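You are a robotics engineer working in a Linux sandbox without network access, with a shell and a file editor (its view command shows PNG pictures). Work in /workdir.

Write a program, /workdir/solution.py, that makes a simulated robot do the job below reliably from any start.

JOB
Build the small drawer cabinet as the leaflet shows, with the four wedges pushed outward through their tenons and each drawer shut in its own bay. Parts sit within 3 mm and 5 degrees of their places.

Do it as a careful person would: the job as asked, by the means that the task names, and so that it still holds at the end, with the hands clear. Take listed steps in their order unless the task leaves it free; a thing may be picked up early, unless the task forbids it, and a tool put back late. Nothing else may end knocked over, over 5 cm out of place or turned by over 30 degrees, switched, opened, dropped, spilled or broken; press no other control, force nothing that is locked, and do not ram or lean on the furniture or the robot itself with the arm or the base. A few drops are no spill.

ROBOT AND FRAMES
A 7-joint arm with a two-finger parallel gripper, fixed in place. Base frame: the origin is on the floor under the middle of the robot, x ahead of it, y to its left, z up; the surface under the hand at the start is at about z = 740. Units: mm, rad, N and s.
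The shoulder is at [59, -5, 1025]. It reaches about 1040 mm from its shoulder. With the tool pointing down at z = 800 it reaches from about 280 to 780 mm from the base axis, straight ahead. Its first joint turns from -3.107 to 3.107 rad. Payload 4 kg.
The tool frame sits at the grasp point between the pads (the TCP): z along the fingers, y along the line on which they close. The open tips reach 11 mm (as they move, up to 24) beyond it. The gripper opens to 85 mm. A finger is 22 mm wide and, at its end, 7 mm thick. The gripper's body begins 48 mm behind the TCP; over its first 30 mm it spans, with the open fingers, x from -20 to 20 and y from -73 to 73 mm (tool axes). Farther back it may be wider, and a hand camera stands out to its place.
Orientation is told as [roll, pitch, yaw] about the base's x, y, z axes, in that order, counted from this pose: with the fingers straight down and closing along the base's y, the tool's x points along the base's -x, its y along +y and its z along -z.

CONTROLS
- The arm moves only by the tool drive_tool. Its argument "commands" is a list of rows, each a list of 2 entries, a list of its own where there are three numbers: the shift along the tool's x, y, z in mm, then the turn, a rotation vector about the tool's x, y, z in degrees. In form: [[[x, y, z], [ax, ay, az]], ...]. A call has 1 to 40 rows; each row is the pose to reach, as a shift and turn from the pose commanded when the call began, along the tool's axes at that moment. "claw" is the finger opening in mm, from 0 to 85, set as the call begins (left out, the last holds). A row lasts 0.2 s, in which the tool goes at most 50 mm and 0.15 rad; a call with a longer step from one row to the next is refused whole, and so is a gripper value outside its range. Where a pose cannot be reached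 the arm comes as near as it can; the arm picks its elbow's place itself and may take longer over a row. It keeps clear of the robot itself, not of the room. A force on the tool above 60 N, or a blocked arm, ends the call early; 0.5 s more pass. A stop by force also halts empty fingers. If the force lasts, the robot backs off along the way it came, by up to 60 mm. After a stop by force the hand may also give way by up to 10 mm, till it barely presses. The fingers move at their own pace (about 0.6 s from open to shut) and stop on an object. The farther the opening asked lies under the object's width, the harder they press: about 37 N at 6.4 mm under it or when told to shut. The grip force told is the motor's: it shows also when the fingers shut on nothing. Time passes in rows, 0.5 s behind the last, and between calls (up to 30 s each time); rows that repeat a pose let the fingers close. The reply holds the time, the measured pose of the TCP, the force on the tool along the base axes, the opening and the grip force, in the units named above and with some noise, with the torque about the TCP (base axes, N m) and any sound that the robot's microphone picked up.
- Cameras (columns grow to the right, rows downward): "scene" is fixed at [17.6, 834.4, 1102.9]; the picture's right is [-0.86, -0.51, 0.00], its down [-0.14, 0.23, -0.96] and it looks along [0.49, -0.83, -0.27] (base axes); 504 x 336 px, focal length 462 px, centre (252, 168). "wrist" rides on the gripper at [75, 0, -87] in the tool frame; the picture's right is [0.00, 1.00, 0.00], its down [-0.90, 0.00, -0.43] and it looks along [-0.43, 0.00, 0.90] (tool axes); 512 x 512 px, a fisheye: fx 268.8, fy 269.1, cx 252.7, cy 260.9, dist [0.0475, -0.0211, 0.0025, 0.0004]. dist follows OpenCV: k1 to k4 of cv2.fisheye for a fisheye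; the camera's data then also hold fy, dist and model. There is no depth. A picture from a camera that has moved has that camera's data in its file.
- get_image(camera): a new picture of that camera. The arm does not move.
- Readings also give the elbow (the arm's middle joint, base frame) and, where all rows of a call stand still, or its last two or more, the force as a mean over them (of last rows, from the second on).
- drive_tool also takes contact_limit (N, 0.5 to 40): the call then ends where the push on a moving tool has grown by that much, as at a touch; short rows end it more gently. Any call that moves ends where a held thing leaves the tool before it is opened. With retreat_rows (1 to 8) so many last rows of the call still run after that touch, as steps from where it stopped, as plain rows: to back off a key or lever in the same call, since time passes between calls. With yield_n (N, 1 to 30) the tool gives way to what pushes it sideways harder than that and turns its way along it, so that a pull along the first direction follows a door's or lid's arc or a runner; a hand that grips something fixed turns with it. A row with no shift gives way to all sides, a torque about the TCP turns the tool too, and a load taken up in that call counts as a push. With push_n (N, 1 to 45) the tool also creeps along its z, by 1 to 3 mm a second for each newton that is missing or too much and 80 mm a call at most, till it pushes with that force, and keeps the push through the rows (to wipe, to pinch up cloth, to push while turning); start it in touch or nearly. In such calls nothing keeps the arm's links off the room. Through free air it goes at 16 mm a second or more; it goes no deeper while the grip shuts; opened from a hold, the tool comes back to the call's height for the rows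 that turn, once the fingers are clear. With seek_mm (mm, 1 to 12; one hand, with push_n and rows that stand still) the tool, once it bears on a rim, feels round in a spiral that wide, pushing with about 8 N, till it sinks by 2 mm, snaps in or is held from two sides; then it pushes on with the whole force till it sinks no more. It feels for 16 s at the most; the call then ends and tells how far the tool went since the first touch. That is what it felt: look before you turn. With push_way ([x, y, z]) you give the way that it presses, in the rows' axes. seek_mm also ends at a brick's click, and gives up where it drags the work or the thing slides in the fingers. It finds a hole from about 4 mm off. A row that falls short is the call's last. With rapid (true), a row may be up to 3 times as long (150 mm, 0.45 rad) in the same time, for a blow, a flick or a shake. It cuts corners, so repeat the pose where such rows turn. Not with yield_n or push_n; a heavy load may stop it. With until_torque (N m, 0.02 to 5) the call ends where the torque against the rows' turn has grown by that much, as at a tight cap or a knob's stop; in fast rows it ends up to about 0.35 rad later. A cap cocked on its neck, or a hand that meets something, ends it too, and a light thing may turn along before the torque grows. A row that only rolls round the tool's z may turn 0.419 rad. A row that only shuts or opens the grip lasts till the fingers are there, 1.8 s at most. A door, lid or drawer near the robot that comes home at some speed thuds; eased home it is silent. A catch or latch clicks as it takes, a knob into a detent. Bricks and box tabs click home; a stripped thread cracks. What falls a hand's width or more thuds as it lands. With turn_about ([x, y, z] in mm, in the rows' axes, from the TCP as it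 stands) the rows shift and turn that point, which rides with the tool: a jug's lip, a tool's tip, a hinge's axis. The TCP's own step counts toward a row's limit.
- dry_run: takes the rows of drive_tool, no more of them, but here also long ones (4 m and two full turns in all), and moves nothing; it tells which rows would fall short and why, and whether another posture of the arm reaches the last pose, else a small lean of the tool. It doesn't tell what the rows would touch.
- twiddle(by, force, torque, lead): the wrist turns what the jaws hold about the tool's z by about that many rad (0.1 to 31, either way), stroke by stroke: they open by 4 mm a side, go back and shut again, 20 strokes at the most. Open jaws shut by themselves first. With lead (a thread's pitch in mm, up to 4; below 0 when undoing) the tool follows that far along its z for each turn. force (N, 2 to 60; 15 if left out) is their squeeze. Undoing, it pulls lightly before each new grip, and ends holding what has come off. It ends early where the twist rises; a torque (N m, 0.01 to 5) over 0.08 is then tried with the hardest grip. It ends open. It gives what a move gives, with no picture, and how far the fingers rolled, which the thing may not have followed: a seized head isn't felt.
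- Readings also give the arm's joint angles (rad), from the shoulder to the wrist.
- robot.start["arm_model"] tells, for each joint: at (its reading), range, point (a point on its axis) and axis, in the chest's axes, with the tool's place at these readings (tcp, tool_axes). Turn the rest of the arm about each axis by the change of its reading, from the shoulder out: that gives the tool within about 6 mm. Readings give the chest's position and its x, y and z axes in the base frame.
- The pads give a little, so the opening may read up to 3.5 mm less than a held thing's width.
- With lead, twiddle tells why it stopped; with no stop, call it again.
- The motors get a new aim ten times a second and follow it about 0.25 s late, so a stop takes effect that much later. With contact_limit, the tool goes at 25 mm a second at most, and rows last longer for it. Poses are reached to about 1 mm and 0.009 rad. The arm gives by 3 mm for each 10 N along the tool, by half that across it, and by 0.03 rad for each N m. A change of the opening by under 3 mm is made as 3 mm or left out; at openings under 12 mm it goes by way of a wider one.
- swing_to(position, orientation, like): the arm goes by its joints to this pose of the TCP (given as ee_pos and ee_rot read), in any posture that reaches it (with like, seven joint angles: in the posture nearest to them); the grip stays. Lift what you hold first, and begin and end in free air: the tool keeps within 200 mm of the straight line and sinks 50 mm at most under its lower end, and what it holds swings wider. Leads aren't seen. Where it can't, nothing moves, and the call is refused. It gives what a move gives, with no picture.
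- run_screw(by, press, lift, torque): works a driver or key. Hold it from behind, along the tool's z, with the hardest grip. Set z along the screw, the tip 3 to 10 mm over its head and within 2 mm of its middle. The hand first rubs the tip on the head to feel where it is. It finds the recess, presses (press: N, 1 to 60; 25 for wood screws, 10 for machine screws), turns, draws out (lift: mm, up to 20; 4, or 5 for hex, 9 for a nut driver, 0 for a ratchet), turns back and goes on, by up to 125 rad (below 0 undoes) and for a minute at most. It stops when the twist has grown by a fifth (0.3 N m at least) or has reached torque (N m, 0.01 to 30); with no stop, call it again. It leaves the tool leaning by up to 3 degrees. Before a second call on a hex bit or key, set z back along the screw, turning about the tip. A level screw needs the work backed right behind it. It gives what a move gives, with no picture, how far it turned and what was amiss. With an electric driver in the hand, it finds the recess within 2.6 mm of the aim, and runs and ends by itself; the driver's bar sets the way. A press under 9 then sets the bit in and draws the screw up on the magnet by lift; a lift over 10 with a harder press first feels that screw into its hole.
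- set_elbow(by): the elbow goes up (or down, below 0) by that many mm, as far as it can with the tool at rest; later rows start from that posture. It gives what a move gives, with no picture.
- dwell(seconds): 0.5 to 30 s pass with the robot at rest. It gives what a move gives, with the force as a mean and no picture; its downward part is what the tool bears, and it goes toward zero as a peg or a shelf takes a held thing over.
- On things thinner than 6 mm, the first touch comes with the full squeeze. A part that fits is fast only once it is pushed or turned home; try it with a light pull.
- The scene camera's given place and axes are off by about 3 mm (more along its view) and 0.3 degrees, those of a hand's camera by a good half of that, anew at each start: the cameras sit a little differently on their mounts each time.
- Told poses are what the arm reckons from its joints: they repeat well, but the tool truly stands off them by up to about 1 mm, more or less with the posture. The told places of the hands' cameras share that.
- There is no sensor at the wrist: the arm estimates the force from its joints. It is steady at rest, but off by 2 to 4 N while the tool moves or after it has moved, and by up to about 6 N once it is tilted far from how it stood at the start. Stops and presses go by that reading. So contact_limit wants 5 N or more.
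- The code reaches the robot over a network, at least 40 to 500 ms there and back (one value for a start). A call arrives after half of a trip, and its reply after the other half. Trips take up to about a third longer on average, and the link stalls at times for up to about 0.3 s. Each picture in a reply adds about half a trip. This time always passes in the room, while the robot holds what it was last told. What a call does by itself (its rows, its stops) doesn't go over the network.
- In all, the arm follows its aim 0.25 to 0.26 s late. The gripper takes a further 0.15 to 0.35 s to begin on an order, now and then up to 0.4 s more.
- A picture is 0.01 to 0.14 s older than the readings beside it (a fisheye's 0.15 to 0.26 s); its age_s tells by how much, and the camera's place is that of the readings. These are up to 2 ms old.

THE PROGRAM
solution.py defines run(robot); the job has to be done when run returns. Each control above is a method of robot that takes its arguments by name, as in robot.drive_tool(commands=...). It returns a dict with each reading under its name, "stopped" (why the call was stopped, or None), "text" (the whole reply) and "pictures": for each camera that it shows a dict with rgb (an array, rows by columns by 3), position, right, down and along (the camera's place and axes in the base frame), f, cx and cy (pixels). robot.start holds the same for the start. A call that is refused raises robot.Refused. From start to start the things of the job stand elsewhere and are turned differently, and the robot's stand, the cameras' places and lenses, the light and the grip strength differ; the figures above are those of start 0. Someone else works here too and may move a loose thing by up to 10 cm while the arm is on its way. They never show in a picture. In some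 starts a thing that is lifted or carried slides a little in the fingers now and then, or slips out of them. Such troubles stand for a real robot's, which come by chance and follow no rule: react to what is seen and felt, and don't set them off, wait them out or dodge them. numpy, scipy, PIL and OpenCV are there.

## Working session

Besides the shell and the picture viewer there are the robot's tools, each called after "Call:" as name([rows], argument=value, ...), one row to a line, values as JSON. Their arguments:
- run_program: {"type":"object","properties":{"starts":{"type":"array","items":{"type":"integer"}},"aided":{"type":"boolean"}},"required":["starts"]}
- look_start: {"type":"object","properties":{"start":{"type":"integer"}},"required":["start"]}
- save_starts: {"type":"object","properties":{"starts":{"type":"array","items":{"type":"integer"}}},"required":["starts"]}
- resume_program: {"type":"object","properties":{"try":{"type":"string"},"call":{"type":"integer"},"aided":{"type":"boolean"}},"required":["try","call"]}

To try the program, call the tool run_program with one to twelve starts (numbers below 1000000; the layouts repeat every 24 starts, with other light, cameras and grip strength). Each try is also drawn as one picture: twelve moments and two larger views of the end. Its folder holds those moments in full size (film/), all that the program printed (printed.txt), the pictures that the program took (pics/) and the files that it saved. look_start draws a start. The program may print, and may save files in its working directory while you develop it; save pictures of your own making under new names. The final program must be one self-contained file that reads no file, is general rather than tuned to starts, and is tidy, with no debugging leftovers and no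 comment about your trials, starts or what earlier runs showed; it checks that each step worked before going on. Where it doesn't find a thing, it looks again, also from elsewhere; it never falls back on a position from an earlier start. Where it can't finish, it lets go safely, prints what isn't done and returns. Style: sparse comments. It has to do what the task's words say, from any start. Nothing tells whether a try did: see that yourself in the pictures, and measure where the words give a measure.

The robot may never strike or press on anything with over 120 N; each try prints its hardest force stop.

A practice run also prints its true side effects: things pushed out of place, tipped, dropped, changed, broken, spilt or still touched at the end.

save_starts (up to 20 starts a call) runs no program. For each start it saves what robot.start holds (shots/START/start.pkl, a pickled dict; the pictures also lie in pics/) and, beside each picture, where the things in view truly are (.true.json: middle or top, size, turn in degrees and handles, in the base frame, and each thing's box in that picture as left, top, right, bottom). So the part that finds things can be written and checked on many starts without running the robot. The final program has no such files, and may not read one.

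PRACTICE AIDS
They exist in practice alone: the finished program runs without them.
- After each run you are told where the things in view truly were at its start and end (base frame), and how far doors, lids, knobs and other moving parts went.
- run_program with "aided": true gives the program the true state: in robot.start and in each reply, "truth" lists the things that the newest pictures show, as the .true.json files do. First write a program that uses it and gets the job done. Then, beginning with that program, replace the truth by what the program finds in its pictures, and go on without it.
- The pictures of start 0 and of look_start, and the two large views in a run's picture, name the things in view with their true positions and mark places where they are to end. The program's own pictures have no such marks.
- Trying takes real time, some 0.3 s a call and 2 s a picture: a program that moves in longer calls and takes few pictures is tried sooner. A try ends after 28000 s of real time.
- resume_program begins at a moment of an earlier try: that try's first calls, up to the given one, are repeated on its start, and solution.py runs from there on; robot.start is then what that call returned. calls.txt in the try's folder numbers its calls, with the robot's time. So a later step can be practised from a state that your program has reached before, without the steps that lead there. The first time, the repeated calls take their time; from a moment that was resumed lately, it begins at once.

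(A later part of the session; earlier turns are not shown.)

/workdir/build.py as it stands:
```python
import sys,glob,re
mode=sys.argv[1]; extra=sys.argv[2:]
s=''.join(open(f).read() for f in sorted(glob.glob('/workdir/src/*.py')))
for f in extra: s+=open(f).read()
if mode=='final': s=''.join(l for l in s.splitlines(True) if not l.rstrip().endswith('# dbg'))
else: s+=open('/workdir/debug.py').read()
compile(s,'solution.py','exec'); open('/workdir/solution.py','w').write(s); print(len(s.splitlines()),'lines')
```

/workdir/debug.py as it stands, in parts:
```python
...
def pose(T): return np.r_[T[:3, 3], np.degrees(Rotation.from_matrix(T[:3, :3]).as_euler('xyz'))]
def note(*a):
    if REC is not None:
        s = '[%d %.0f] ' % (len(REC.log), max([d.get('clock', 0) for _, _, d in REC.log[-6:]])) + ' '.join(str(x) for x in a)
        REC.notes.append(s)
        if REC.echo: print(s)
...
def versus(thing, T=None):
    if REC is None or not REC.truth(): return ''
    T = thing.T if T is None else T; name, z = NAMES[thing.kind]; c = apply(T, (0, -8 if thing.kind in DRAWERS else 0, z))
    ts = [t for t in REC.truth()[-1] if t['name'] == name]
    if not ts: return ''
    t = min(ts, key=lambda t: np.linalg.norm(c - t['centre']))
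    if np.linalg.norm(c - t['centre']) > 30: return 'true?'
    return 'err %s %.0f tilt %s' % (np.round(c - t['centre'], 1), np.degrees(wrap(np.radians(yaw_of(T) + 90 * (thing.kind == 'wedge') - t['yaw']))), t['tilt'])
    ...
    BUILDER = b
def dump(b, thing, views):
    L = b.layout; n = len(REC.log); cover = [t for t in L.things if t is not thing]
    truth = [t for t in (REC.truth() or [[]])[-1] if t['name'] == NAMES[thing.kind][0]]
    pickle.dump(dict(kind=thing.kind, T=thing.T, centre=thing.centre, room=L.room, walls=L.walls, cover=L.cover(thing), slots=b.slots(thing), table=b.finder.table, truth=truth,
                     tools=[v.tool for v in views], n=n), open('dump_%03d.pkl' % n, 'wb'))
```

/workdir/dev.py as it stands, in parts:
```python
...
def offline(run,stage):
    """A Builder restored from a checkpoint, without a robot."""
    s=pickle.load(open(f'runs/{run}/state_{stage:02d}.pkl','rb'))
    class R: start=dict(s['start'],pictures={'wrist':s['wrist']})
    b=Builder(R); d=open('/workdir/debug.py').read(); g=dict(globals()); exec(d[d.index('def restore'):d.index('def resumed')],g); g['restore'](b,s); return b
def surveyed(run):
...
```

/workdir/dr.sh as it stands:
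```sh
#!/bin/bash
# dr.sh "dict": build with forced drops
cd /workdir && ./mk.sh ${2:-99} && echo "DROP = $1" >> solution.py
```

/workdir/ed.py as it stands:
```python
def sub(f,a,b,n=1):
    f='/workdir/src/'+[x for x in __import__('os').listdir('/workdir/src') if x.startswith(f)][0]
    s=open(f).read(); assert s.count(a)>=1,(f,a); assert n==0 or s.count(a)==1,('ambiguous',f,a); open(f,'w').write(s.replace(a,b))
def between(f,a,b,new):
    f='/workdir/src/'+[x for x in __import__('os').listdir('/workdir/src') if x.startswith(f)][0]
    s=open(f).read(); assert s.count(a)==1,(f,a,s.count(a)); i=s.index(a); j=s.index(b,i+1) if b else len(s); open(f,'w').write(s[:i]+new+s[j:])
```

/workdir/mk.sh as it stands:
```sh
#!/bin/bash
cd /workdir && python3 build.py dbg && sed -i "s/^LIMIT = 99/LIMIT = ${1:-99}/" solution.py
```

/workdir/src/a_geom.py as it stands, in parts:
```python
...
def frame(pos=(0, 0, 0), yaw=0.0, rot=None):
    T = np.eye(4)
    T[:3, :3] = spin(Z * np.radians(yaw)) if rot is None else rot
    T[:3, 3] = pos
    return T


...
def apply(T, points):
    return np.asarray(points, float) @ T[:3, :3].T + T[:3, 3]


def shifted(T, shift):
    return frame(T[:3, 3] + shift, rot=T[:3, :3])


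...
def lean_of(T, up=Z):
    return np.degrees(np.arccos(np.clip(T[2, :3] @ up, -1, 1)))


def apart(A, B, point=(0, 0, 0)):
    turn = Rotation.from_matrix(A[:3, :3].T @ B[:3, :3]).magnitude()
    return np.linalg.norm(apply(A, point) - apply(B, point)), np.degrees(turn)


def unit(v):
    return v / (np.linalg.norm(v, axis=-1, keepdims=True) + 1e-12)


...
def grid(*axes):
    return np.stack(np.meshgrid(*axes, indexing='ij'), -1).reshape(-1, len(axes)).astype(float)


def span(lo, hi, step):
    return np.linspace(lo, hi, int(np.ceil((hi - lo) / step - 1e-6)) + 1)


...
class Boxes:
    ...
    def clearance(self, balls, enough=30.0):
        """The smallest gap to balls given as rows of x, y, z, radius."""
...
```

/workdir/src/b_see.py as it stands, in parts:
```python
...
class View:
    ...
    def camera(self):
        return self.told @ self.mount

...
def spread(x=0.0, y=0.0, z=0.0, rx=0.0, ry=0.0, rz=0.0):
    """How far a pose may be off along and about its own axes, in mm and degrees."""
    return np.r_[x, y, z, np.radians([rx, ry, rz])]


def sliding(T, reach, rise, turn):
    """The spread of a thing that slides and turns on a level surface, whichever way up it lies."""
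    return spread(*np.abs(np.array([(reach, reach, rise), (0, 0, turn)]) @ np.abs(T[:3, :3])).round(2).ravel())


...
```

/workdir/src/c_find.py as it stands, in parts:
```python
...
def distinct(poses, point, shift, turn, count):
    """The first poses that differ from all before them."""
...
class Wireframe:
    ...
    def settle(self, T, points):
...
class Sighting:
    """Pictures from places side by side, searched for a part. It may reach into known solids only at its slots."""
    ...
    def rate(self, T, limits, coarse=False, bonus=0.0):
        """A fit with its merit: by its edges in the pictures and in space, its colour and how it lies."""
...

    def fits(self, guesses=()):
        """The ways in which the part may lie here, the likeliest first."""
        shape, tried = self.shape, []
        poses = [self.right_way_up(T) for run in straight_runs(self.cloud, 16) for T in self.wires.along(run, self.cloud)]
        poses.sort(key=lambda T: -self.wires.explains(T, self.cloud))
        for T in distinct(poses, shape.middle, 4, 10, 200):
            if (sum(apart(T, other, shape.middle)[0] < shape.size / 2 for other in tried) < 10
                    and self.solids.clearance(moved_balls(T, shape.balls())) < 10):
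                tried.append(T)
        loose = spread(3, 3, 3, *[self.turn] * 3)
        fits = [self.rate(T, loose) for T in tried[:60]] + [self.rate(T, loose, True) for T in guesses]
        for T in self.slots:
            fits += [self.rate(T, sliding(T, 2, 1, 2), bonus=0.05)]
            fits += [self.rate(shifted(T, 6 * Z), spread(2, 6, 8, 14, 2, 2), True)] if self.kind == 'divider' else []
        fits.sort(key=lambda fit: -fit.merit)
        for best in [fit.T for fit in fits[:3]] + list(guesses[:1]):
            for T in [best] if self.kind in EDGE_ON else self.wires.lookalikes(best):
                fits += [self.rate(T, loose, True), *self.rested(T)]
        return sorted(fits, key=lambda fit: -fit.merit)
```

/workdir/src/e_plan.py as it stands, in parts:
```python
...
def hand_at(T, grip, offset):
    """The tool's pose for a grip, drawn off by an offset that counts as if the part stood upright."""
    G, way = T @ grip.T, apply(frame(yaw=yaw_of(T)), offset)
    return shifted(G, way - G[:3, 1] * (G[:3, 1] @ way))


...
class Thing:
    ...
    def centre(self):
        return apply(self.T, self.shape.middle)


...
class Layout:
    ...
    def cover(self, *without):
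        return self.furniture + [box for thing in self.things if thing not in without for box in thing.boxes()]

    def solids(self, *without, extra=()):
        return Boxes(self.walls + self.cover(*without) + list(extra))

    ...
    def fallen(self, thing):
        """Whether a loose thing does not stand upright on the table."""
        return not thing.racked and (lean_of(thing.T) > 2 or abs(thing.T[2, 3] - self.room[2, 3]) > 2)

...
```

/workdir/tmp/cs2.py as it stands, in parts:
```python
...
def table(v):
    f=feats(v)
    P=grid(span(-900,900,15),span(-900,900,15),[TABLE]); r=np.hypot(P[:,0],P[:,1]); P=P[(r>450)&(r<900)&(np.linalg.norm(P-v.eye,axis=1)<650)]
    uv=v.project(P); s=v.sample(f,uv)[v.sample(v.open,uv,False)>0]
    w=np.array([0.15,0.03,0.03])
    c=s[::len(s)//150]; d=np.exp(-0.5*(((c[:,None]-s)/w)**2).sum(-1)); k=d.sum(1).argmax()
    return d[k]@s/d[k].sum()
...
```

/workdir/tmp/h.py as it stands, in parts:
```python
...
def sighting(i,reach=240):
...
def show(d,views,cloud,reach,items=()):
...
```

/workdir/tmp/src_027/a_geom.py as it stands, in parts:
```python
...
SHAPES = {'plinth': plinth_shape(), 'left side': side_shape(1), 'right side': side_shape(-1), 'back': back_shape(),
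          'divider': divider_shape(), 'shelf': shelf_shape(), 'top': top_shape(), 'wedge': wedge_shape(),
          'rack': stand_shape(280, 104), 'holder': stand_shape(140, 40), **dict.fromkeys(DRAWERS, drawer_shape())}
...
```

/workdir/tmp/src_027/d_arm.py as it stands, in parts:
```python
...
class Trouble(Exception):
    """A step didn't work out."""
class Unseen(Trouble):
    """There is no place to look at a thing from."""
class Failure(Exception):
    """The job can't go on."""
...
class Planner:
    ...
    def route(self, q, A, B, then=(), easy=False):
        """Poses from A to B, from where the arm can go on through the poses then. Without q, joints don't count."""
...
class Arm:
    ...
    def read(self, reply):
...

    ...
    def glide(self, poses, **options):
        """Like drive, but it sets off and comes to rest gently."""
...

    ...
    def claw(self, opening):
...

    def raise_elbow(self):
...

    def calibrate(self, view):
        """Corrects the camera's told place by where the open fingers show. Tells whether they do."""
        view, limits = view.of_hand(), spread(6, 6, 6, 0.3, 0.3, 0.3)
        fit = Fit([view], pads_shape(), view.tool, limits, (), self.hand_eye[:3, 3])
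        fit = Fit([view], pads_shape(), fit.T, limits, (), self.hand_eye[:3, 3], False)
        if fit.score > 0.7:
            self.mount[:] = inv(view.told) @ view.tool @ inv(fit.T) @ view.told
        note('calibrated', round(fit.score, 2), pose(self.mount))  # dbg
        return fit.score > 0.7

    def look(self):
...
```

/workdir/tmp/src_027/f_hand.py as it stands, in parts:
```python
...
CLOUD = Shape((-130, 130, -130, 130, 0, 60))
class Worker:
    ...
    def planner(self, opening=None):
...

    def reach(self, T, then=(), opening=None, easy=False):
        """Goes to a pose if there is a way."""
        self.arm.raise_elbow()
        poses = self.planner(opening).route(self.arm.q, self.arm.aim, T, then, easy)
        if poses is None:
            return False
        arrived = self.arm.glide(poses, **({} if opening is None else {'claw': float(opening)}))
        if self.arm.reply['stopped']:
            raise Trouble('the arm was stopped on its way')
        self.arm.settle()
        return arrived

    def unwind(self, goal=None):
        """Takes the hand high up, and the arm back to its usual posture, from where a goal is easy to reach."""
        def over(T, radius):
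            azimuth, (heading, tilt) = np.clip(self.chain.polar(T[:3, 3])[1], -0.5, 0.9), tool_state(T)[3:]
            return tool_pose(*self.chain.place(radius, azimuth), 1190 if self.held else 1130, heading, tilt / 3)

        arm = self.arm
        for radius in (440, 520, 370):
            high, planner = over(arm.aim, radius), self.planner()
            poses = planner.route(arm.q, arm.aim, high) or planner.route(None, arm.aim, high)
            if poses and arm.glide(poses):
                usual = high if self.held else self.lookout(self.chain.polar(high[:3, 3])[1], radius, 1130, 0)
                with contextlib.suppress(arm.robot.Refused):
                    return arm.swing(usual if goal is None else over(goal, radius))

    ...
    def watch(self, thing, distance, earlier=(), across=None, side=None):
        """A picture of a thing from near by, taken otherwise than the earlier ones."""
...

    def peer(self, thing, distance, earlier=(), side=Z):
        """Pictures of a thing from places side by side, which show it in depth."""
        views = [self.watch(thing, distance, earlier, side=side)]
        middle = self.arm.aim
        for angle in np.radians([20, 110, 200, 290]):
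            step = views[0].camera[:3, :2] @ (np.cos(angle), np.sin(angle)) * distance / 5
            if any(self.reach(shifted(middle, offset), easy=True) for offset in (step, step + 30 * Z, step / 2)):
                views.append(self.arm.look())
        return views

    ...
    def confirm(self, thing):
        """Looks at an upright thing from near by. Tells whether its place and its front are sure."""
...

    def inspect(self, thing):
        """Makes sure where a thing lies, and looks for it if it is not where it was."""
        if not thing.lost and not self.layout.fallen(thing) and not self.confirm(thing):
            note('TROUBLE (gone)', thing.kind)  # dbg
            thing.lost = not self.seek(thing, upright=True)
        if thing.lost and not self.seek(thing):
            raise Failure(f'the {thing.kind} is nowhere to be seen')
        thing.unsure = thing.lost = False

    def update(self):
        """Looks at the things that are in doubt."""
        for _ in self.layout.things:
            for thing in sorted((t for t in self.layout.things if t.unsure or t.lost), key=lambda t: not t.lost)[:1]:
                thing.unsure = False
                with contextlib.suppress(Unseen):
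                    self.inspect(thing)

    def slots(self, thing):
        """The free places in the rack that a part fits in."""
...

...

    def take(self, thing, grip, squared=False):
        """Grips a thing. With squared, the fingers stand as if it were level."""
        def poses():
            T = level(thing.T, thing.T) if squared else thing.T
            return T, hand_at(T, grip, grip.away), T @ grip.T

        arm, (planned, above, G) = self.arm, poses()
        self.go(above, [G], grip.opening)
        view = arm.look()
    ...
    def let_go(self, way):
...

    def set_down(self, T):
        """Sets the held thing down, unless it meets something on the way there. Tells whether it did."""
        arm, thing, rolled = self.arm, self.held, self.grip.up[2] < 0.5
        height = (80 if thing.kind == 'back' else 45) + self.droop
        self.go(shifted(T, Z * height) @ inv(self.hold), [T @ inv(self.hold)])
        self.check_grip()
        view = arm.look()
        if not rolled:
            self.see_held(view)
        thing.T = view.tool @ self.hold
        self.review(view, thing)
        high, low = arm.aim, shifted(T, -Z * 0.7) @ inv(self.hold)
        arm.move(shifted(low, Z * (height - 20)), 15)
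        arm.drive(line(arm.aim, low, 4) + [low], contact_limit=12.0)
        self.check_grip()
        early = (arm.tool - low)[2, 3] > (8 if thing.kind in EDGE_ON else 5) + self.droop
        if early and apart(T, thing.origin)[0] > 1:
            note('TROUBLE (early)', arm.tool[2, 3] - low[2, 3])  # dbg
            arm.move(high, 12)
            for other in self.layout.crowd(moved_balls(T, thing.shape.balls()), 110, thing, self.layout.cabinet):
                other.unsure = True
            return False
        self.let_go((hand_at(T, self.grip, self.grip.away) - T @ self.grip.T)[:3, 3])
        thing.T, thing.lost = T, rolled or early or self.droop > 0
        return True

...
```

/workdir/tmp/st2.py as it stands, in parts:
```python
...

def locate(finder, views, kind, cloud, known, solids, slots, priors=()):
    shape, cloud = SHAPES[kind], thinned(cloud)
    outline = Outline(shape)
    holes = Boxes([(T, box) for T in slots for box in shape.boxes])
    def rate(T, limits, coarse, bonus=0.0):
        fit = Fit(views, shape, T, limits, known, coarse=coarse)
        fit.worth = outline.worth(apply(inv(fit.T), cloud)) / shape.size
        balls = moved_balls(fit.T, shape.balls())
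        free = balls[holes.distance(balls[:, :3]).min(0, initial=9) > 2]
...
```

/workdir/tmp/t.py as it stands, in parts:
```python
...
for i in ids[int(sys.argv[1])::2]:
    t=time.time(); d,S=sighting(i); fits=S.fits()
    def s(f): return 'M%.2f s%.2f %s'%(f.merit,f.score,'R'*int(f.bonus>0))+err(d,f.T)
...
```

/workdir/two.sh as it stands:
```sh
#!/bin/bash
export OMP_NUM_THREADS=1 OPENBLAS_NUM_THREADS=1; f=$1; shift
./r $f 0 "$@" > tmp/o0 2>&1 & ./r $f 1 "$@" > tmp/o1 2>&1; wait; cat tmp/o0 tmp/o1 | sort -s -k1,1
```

```bash
cd /workdir && ./r - <<'E'
from ed import *
between('f',"    def peer(","    def calibrate(","")
between('f',"    def inspect(","    def update(",'''    def inspect(self, thing):
        """Makes sure where a thing lies, and looks for it if it is not where it was."""
        if not thing.lost and not self.layout.fallen(thing) and not self.confirm(thing):
            note('TROUBLE (gone)', thing.kind)  # dbg
            thing.lost = True
        if thing.lost and not self.seek(thing):
            raise Failure(f'the {thing.kind} is nowhere to be seen')
        thing.unsure = thing.lost = False

''')
between('f',"    def locate(","    def take(",'''    def peer(self, thing, distance, reach, **how):
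        """Looks for a part round where it is thought to be, from places side by side."""
        layout, views = self.layout, [self.watch(thing, distance, **how)]
        middle = self.arm.aim
        for angle in np.radians([20, 110, 200, 290]):
            step = views[0].camera[:3, :2] @ (np.cos(angle), np.sin(angle)) * distance / 5
            if any(self.reach(shifted(middle, offset), easy=True) for offset in (step, step + 30 * Z, step / 2)):
                views.append(self.arm.look())
        if len(views) < 3:
            raise Unseen(f'no room to look at the {thing.kind}')
        dump(self, thing, views, reach)  # dbg
        return Sighting(self.finder, views, thing.kind, thing.centre, reach, layout.cover(thing), layout.solids(thing),
                        self.slots(thing))

    def examine(self, thing, first):
        """Looks from the side too at a part that a sighting seems to show. Tells whether it is there."""
        shape, sightings, pool, best = SHAPES[thing.kind], [first], first.likeliest(), None
        note('sighted', thing.kind, len(first.cloud), [(round(float(f.merit), 2), round(lean_of(f.T))) for f in pool], pool and (pose(pool[0].T).round(), versus(thing, pool[0].T)))  # dbg
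        if not pool or pool[0].merit < 0.58:
            return False
        thing.T, thing.shape = pool[0].T, shape
        for _ in range(2):
            across = unit(np.cross(thing.T[:3, np.argmax(shape.hi - shape.lo)] + 0.01 * X, Z))
            with contextlib.suppress(Unseen):
                sightings.append(self.peer(thing, max(190, shape.size), shape.size / 2 + 40, across=across,
                                           earlier=[sighting.views[0] for sighting in sightings[1:]]))
                pool += sightings[-1].likeliest([fit.T for fit in pool[:3]])
            checks = max(([sighting.check(fit) for sighting in sightings] for fit in pool),
                         key=lambda fits: sum(fit.merit for fit in fits))
            worst, best = sorted(checks, key=lambda fit: fit.merit)[-2:] * (1 + (len(checks) < 2))
            note('examine', [round(float(f.merit), 2) for f in checks], best.bonus, pose(best.T).round(), versus(thing, best.T))  # dbg
            thing.T = best.T
            if worst.merit > 0.75 and thing.kind != 'wedge':
                break
        reach = 25 if thing.kind == 'back' else 8
        thing.racked = lean_of(best.T) < 4 and any(apart(best.T, slot)[0] < reach for slot in first.slots)
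        return best.merit > 0.7 and worst.merit > 0.55

    def seek(self, thing):
        """Looks for a part that may lie anyhow, first where it was last and then all over the table."""
        room, was = self.layout.room, thing.T
        last = np.r_[thing.centre[:2], room[2, 3]]
        places = sorted(apply(room, grid(span(-160, 740, 225), (-110, 90, 290), [0])), key=lambda p: np.linalg.norm(p - last))
        looks = [(place, Z) for place in (last, *places)]
        looks[5:5] = [(last, room[:3, :3] @ side) for side in ((0, -1, 1), (0, 1, 1.5))]
        try:
            for place, side in looks:
                thing.T, thing.shape, thing.racked = frame(place), CLOUD, False
                with contextlib.suppress(Unseen):
                    if self.examine(thing, self.peer(thing, 260, 230, side=side)):
                        was = thing.T
                        return True
        finally:
            thing.T, thing.shape = was, SHAPES[thing.kind]
        return False

''')
sub('f',"worst, best = sorted(checks, key=lambda fit: fit.merit)[-2:] * (1 + (len(checks) < 2))","best, second = sorted(checks + checks[:1] * (len(checks) < 2), key=lambda fit: -fit.merit)[:2]")
sub('f',"worst.merit","second.merit",0)
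sub('f',"first.likeliest(), None","first.likeliest()")
sub('f',"shape, sightings, pool, best = ","shape, sightings, pool = ")
sub('c','''    def fits(self, guesses=()):
        """The ways in which the part may lie here, the likeliest first."""''','''    def check(self, fit):
        """A fit from any sighting, as this one shows it."""
        return self.rate(fit.T, sliding(fit.T, 3, 0, 3) if fit.bonus else spread(2, 2, 2, 2, 2, 2), True, fit.bonus)

    def likeliest(self, guesses=()):
        """A few ways in which the part may lie here, the likeliest first."""''')
sub('c','''        return sorted(fits, key=lambda fit: -fit.merit)
''','''        fits.sort(key=lambda fit: -fit.merit)
        poses = distinct([fit.T for fit in fits], shape.middle, 3, 5, 5)
        return [fit for fit in fits if any(fit.T is T for T in poses)]
''')
between('f',"    def reach(","    def unwind(",'''    def reach(self, T, then=(), opening=None, easy=False):
        """Goes to a pose if there is a way. The fingers take their opening on the way if they have room for it."""
        arm = self.arm
        arm.raise_elbow()
        late = opening is not None and self.planner(opening).clearance(arm.aim) < min(3, self.planner().clearance(arm.aim))
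        poses = self.planner(None if late else opening).route(arm.q, arm.aim, T, then, easy)
        if poses is None:
            return False
        arrived = arm.glide(poses, **({} if opening is None or late else {'claw': float(opening)}))
        if arm.reply['stopped']:
            raise Trouble('the arm was stopped on its way')
        if late and arrived:
            arm.claw(opening)
        arm.settle()
        return arrived

''')
sub('f',"""        self.let_go((hand_at(T, self.grip, self.grip.away) - T @ self.grip.T)[:3, 3])
""","""        over = Z * (apply(T, thing.shape.corners)[:, 2].max() + 40 - low[2, 3])
        self.let_go(over if rolled else (hand_at(T, self.grip, self.grip.away) - T @ self.grip.T)[:3, 3])
""")
s=open('debug.py').read().replace("def dump(b, thing, views):","def dump(b, thing, views, reach):").replace("tools=[v.tool for v in views], n=n)","tools=[v.tool for v in views], n=n, reach=reach)"); open('debug.py','w').write(s)
E
sed -i 's/S.fits()/S.likeliest()/' tmp/t.py; ./two.sh tmp/t.py 0 18; grep -n "upright\|surfaces" src/*.py | cut -c1-150; ./dr.sh "dict(side=.12,divider=.3,shelf=.3,top=.4,wedge=.25,drawer=.35)"
```

```text
00 wedge 11s M1.24 s0.65 Re0.4 y0 t0/0 | M1.16 s0.57 Re4.1 y179 t171/0
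18 divid 6s M0.85 s0.71 e1.4 y0 t6/8 | M0.66 s0.49 far
src/c_find.py:139:        """The proven fits of an upright thing in an area, the likeliest first."""
src/e_plan.py:93:    """The tool's pose for a grip, drawn off by an offset that counts as if the part stood upright."""
src/e_plan.py:209:        """Whether a loose thing does not stand upright on the table."""
src/e_plan.py:326:        """A free place from where a thing can get on to its seat, as near upright as can be, and the grip for it."""
src/f_hand.py:222:        """Looks at an upright thing from near by. Tells whether its place and its front are sure."""
2598 lines
```

Call:
run_program(starts=[0,1], aided=true)

```text
start 0: the program ran to its end; ended at 509 s after 205 calls; force stops 0; side effects: none; picture: runs/029_start0/film.png
truly, at the start (base frame, mm): cabinet plinth middle [522.0, -30.0, 752.0], turned -90.0 degrees; left cabinet side middle [574.0, 382.0, 850.0], turned -90.0 degrees; right cabinet side middle [574.0, 332.0, 850.0], turned -90.0 degrees; white back panel middle [647.0, -30.0, 822.0], turned -90.0 degrees; brown divider middle [574.0, 280.0, 775.0], turned -90.0 degrees; brown divider middle [574.0, 236.0, 775.0], turned -90.0 degrees; brown divider middle [574.0, 192.0, 775.0], turned -90.0 degrees; brown divider middle [574.0, 148.0, 775.0], turned -90.0 degrees; lipped shelf middle [433.0, -275.0, 751.0], turned 92.0 degrees; lipped shelf middle [548.0, -369.0, 751.0], turned 88.0 degrees; crested top board middle [662.0, -288.0, 769.0], turned -91.0 degrees; dark wedge middle [410.0, 36.0, 748.0], turned 96.0 degrees; dark wedge middle [725.0, 121.0, 748.0], turned -51.0 degrees; dark wedge middle [395.0, -30.0, 748.0], turned 23.0 degrees; dark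 wedge middle [600.0, -9.0, 748.0], turned -88.0 degrees; blue drawer middle [474.0, 407.0, 760.0], turned 176.0 degrees
truly, at the end (base frame, mm): cabinet plinth middle [502.0, -55.0, 752.0], turned -50.0 degrees; left cabinet side middle [574.0, 411.0, 848.0], turned -90.0 degrees; right cabinet side middle [574.0, 360.0, 848.0], turned -90.0 degrees; white back panel middle [647.0, -30.0, 822.0], turned -90.0 degrees; brown divider middle [574.0, 280.0, 775.0], turned -90.0 degrees; brown divider middle [574.0, 236.0, 775.0], turned -90.0 degrees; brown divider middle [574.0, 192.0, 775.0], turned -90.0 degrees; brown divider middle [574.0, 148.0, 775.0], turned -90.0 degrees; lipped shelf middle [433.0, -275.0, 751.0], turned 92.0 degrees; lipped shelf middle [548.0, -369.0, 751.0], turned 88.0 degrees; crested top board middle [662.0, -288.0, 769.0], turned -91.0 degrees; dark wedge middle [604.0, 80.0, 748.0], turned -90.0 degrees; dark wedge middle [725.0, 121.0, 748.0], turned -51.0 degrees; dark wedge middle [429.0, -419.0, 748.0], turned 0.0 degrees; dark wedge middle [554.0, 81.0, 748.0], turned -30.0 degrees; blue drawer middle [474.0, 407.0, 760.0], turned 176.0 degrees
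Stopped: there is no way to move the right side on. Not done: right side, left side, back, bottom divider, bottom divider, lower shelf, lower divider, upper shelf, upper divider, top, wedge, wedge, wedge, wedge, blue drawer, red drawer, yellow drawer

start 1: the program ran to its end; ended at 200 s after 85 calls; force stops 0; side effects: none; picture: runs/029_start1/film.png
truly, at the start (base frame, mm): cabinet plinth middle [546.0, 126.0, 752.0], turned -44.0 degrees; left cabinet side middle [277.0, 464.0, 850.0], turned -45.0 degrees; right cabinet side middle [312.0, 429.0, 850.0], turned -45.0 degrees; white back panel middle [620.0, 224.0, 822.0], turned -45.0 degrees; brown divider middle [349.0, 392.0, 775.0], turned -45.0 degrees; brown divider middle [380.0, 361.0, 775.0], turned -45.0 degrees; brown divider middle [411.0, 330.0, 775.0], turned -45.0 degrees; brown divider middle [443.0, 298.0, 775.0], turned -45.0 degrees; lipped shelf middle [685.0, -150.0, 751.0], turned -40.0 degrees; lipped shelf middle [736.0, -54.0, 751.0], turned -45.0 degrees; crested top board middle [833.0, 27.0, 769.0], turned -45.0 degrees; dark wedge middle [388.0, 212.0, 748.0], turned 125.0 degrees; dark wedge middle [443.0, 83.0, 748.0], turned -60.0 degrees; dark wedge middle [479.0, 14.0, 748.0], turned 48.0 degrees; dark wedge middle [560.0, -66.0, 748.0], turned -145.0 degrees; blue drawer middle [176.0, 436.0, 760.0], turned -134.0 degrees
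truly, at the end (base frame, mm): cabinet plinth middle [546.0, 126.0, 752.0], turned -44.0 degrees; left cabinet side middle [277.0, 464.0, 850.0], turned -45.0 degrees; right cabinet side middle [542.0, 222.0, 772.0], turned 45.0 degrees; white back panel middle [620.0, 224.0, 822.0], turned -45.0 degrees; brown divider middle [349.0, 392.0, 775.0], turned -45.0 degrees; brown divider middle [380.0, 361.0, 775.0], turned -45.0 degrees; brown divider middle [411.0, 330.0, 775.0], turned -45.0 degrees; brown divider middle [443.0, 298.0, 775.0], turned -45.0 degrees; lipped shelf middle [685.0, -150.0, 751.0], turned -40.0 degrees; lipped shelf middle [736.0, -54.0, 751.0], turned -45.0 degrees; crested top board middle [833.0, 27.0, 769.0], turned -45.0 degrees; dark wedge middle [388.0, 212.0, 748.0], turned 125.0 degrees; dark wedge middle [549.0, 342.0, 748.0], turned -15.0 degrees; dark wedge middle [479.0, 14.0, 748.0], turned 48.0 degrees; dark wedge middle [560.0, -66.0, 748.0], turned -145.0 degrees; blue drawer middle [176.0, 436.0, 760.0], turned -134.0 degrees
Stopped: there is no way to move the right side on. Not done: right side, left side, back, bottom divider, bottom divider, lower shelf, lower divider, upper shelf, upper divider, top, wedge, wedge, wedge, wedge, blue drawer, red drawer, yellow drawer
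```

```bash
cd /workdir && ls && wc -l src/* && cat mk.sh dr.sh nt.sh rs.sh && grep -E 'DROP|TROUBLE|sighted|examine|no route|no view|REFUSED|SLID|REDO|MISS|FAILED|wall' runs/029_start0/notes.txt | cut -c1-220; echo; grep -E 'DROP|TROUBLE|sighted|examine|no route|no view|REFUSED|SLID|REDO|MISS|FAILED|wall' runs/029_start1/notes.txt | cut -c1-220
```

```text
base0.py
base1.py
build.py
debug.py
dev.py
dr.sh
ed.py
ev.py
fin.py
leaf.py
lib0.py
mk.sh
mont.py
mv.py
nt.sh
pics
r
rs.sh
runs
shots
solution.py
src
start0
tab.py
tmp
tr.py
two.sh
   403 src/a_geom.py
   211 src/b_see.py
   362 src/c_find.py
   311 src/d_arm.py
   364 src/e_plan.py
   453 src/f_hand.py
   395 src/g_job.py
  2499 total
#!/bin/bash
cd /workdir && python3 build.py dbg && sed -i "s/^LIMIT = 99/LIMIT = ${1:-99}/" solution.py
#!/bin/bash
# dr.sh "dict": build with forced drops
cd /workdir && ./mk.sh ${2:-99} && echo "DROP = $1" >> solution.py
#!/bin/bash
# nt.sh run from to
awk -v a=${2:-0} -v b=${3:-9999} '{n=substr($1,2)+0} /^\[/{on=(n>=a&&n<=b)} on' /workdir/runs/$1/notes.txt | sed -E 's/ +/ /g; s/\[ /[/g; s/ \]/]/g; s/stopped in row ([0-9]+): the force on the tool changed by as much as was asked; the commanded pose now lies on the row.s line, as far along as the tool got/touch row \1/; s/([0-9])\. /\1 /g; s/ tilt / t/g' | grep -v '^ *~\|^ *File\|^ *\^' | cut -c1-${W:-220}
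#!/bin/bash
# rs.sh run stage [limit]: build a solution that resumes from a saved state
cd /workdir && ./mk.sh ${3:-99} && python3 - <<P
import base64
open('solution.py','a').write("import base64\nSTATE = pickle.loads(base64.b64decode(%r))\n" % base64.b64encode(open('runs/$1/state_%02d.pkl' % $2,'rb').read()))
P
grep "CHECKPOINT $2 " runs/$1/notes.txt
[37 82] DROP wedge [412.  13. 830.] gap 0.0
[37 82] TROUBLE the arm was stopped on its way ['place_plinth', 'clear_away', 'fetch', 'carry', 'set_down', 'go', 'reach']
[49 99] sighted wedge 132 [(1.35, 0), (1.31, 172), (1.23, 176), (1.22, 172), (1.21, 13)] (array([411.,  40., 740.,  -0.,   0.,   2.]), 'err [ 0.3  1.2 -0. ] -0 tilt 0')
[59 120] examine [1.35, 1.42] 0.07 [412.  39. 740.  -0.   0.   2.] err [ 0.9  0.4 -0. ] -0 tilt 0
[69 146] examine [1.29, 1.43, 1.37] 0.0 [411.  39. 739.  -0.   1.   2.] err [ 0.3  0.3 -1.2] -0 tilt 0
[144 330] DROP right side [ 574.  332. 1000.] gap 0.0
[144 330] TROUBLE the arm was stopped on its way ['build', 'put_in', 'go', 'reach']
[156 346] sighted right side 47 [(0.57, 0), (0.41, 0), (-0.04, 179), (-0.14, 178), (-0.17, 83)] (array([574., 332., 764.,   0.,   0., -90.]), 'err [ -0.2 -10.6  -0.9] 0 tilt 7')
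[166 365] sighted right side 504 [(0.83, 162), (0.72, 163), (0.71, 162), (0.65, 163), (0.63, 163)] (array([574., 447., 960., 180.,  18.,  90.]), 'true?')
[177 389] examine [0.83, 0.64] 0.0 [574. 447. 959. 180.  17.  90.] true?
[188 427] examine [0.82, 0.66, 0.45] 0.0 [573. 448. 958. 180.  18.  90.] true?
[190 458] TROUBLE there is no way to move the right side on ['build', 'choose', 'fetch']
[194 478] TROUBLE there is no way to move the right side on ['build', 'choose', 'fetch']
[196 482] TROUBLE there is no way to move the right side on ['build', 'choose', 'fetch']
[198 486] TROUBLE there is no way to move the right side on ['build', 'choose', 'fetch']
[200 490] TROUBLE there is no way to move the right side on ['build', 'choose', 'fetch']
[202 493] TROUBLE there is no way to move the right side on ['build', 'choose', 'fetch']
[204 497] TROUBLE there is no way to move the right side on ['build', 'choose', 'fetch']
[204 497] FAILED there is no way to move the right side on
[206 509] wall 519 cpu 155

[48 106] DROP right side [ 461.  299. 1029.] gap 0.0
[48 106] TROUBLE the arm was stopped on its way ['build', 'put_in', 'go', 'reach']
[60 120] sighted right side 715 [(1.31, 90), (1.19, 90), (1.0, 90), (0.91, 90), (0.9, 90)] (array([481., 281., 771.,  82.,  88.,  38.]), 'err [ 1.1 -1.1 -0.9] -7 tilt 90')
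[70 143] examine [1.31, 1.46] 0.0 [480. 281. 771.  89.  87.  45.] err [-0.  -1.6 -1.3] -0 tilt 90
[72 172] TROUBLE there is no way to move the right side on ['build', 'choose', 'fetch']
[74 175] TROUBLE there is no way to move the right side on ['build', 'choose', 'fetch']
[76 178] TROUBLE there is no way to move the right side on ['build', 'choose', 'fetch']
[78 181] TROUBLE there is no way to move the right side on ['build', 'choose', 'fetch']
[80 184] TROUBLE there is no way to move the right side on ['build', 'choose', 'fetch']
[82 187] TROUBLE there is no way to move the right side on ['build', 'choose', 'fetch']
[84 190] TROUBLE there is no way to move the right side on ['build', 'choose', 'fetch']
[84 190] FAILED there is no way to move the right side on
[86 200] wall 211 cpu 73
```

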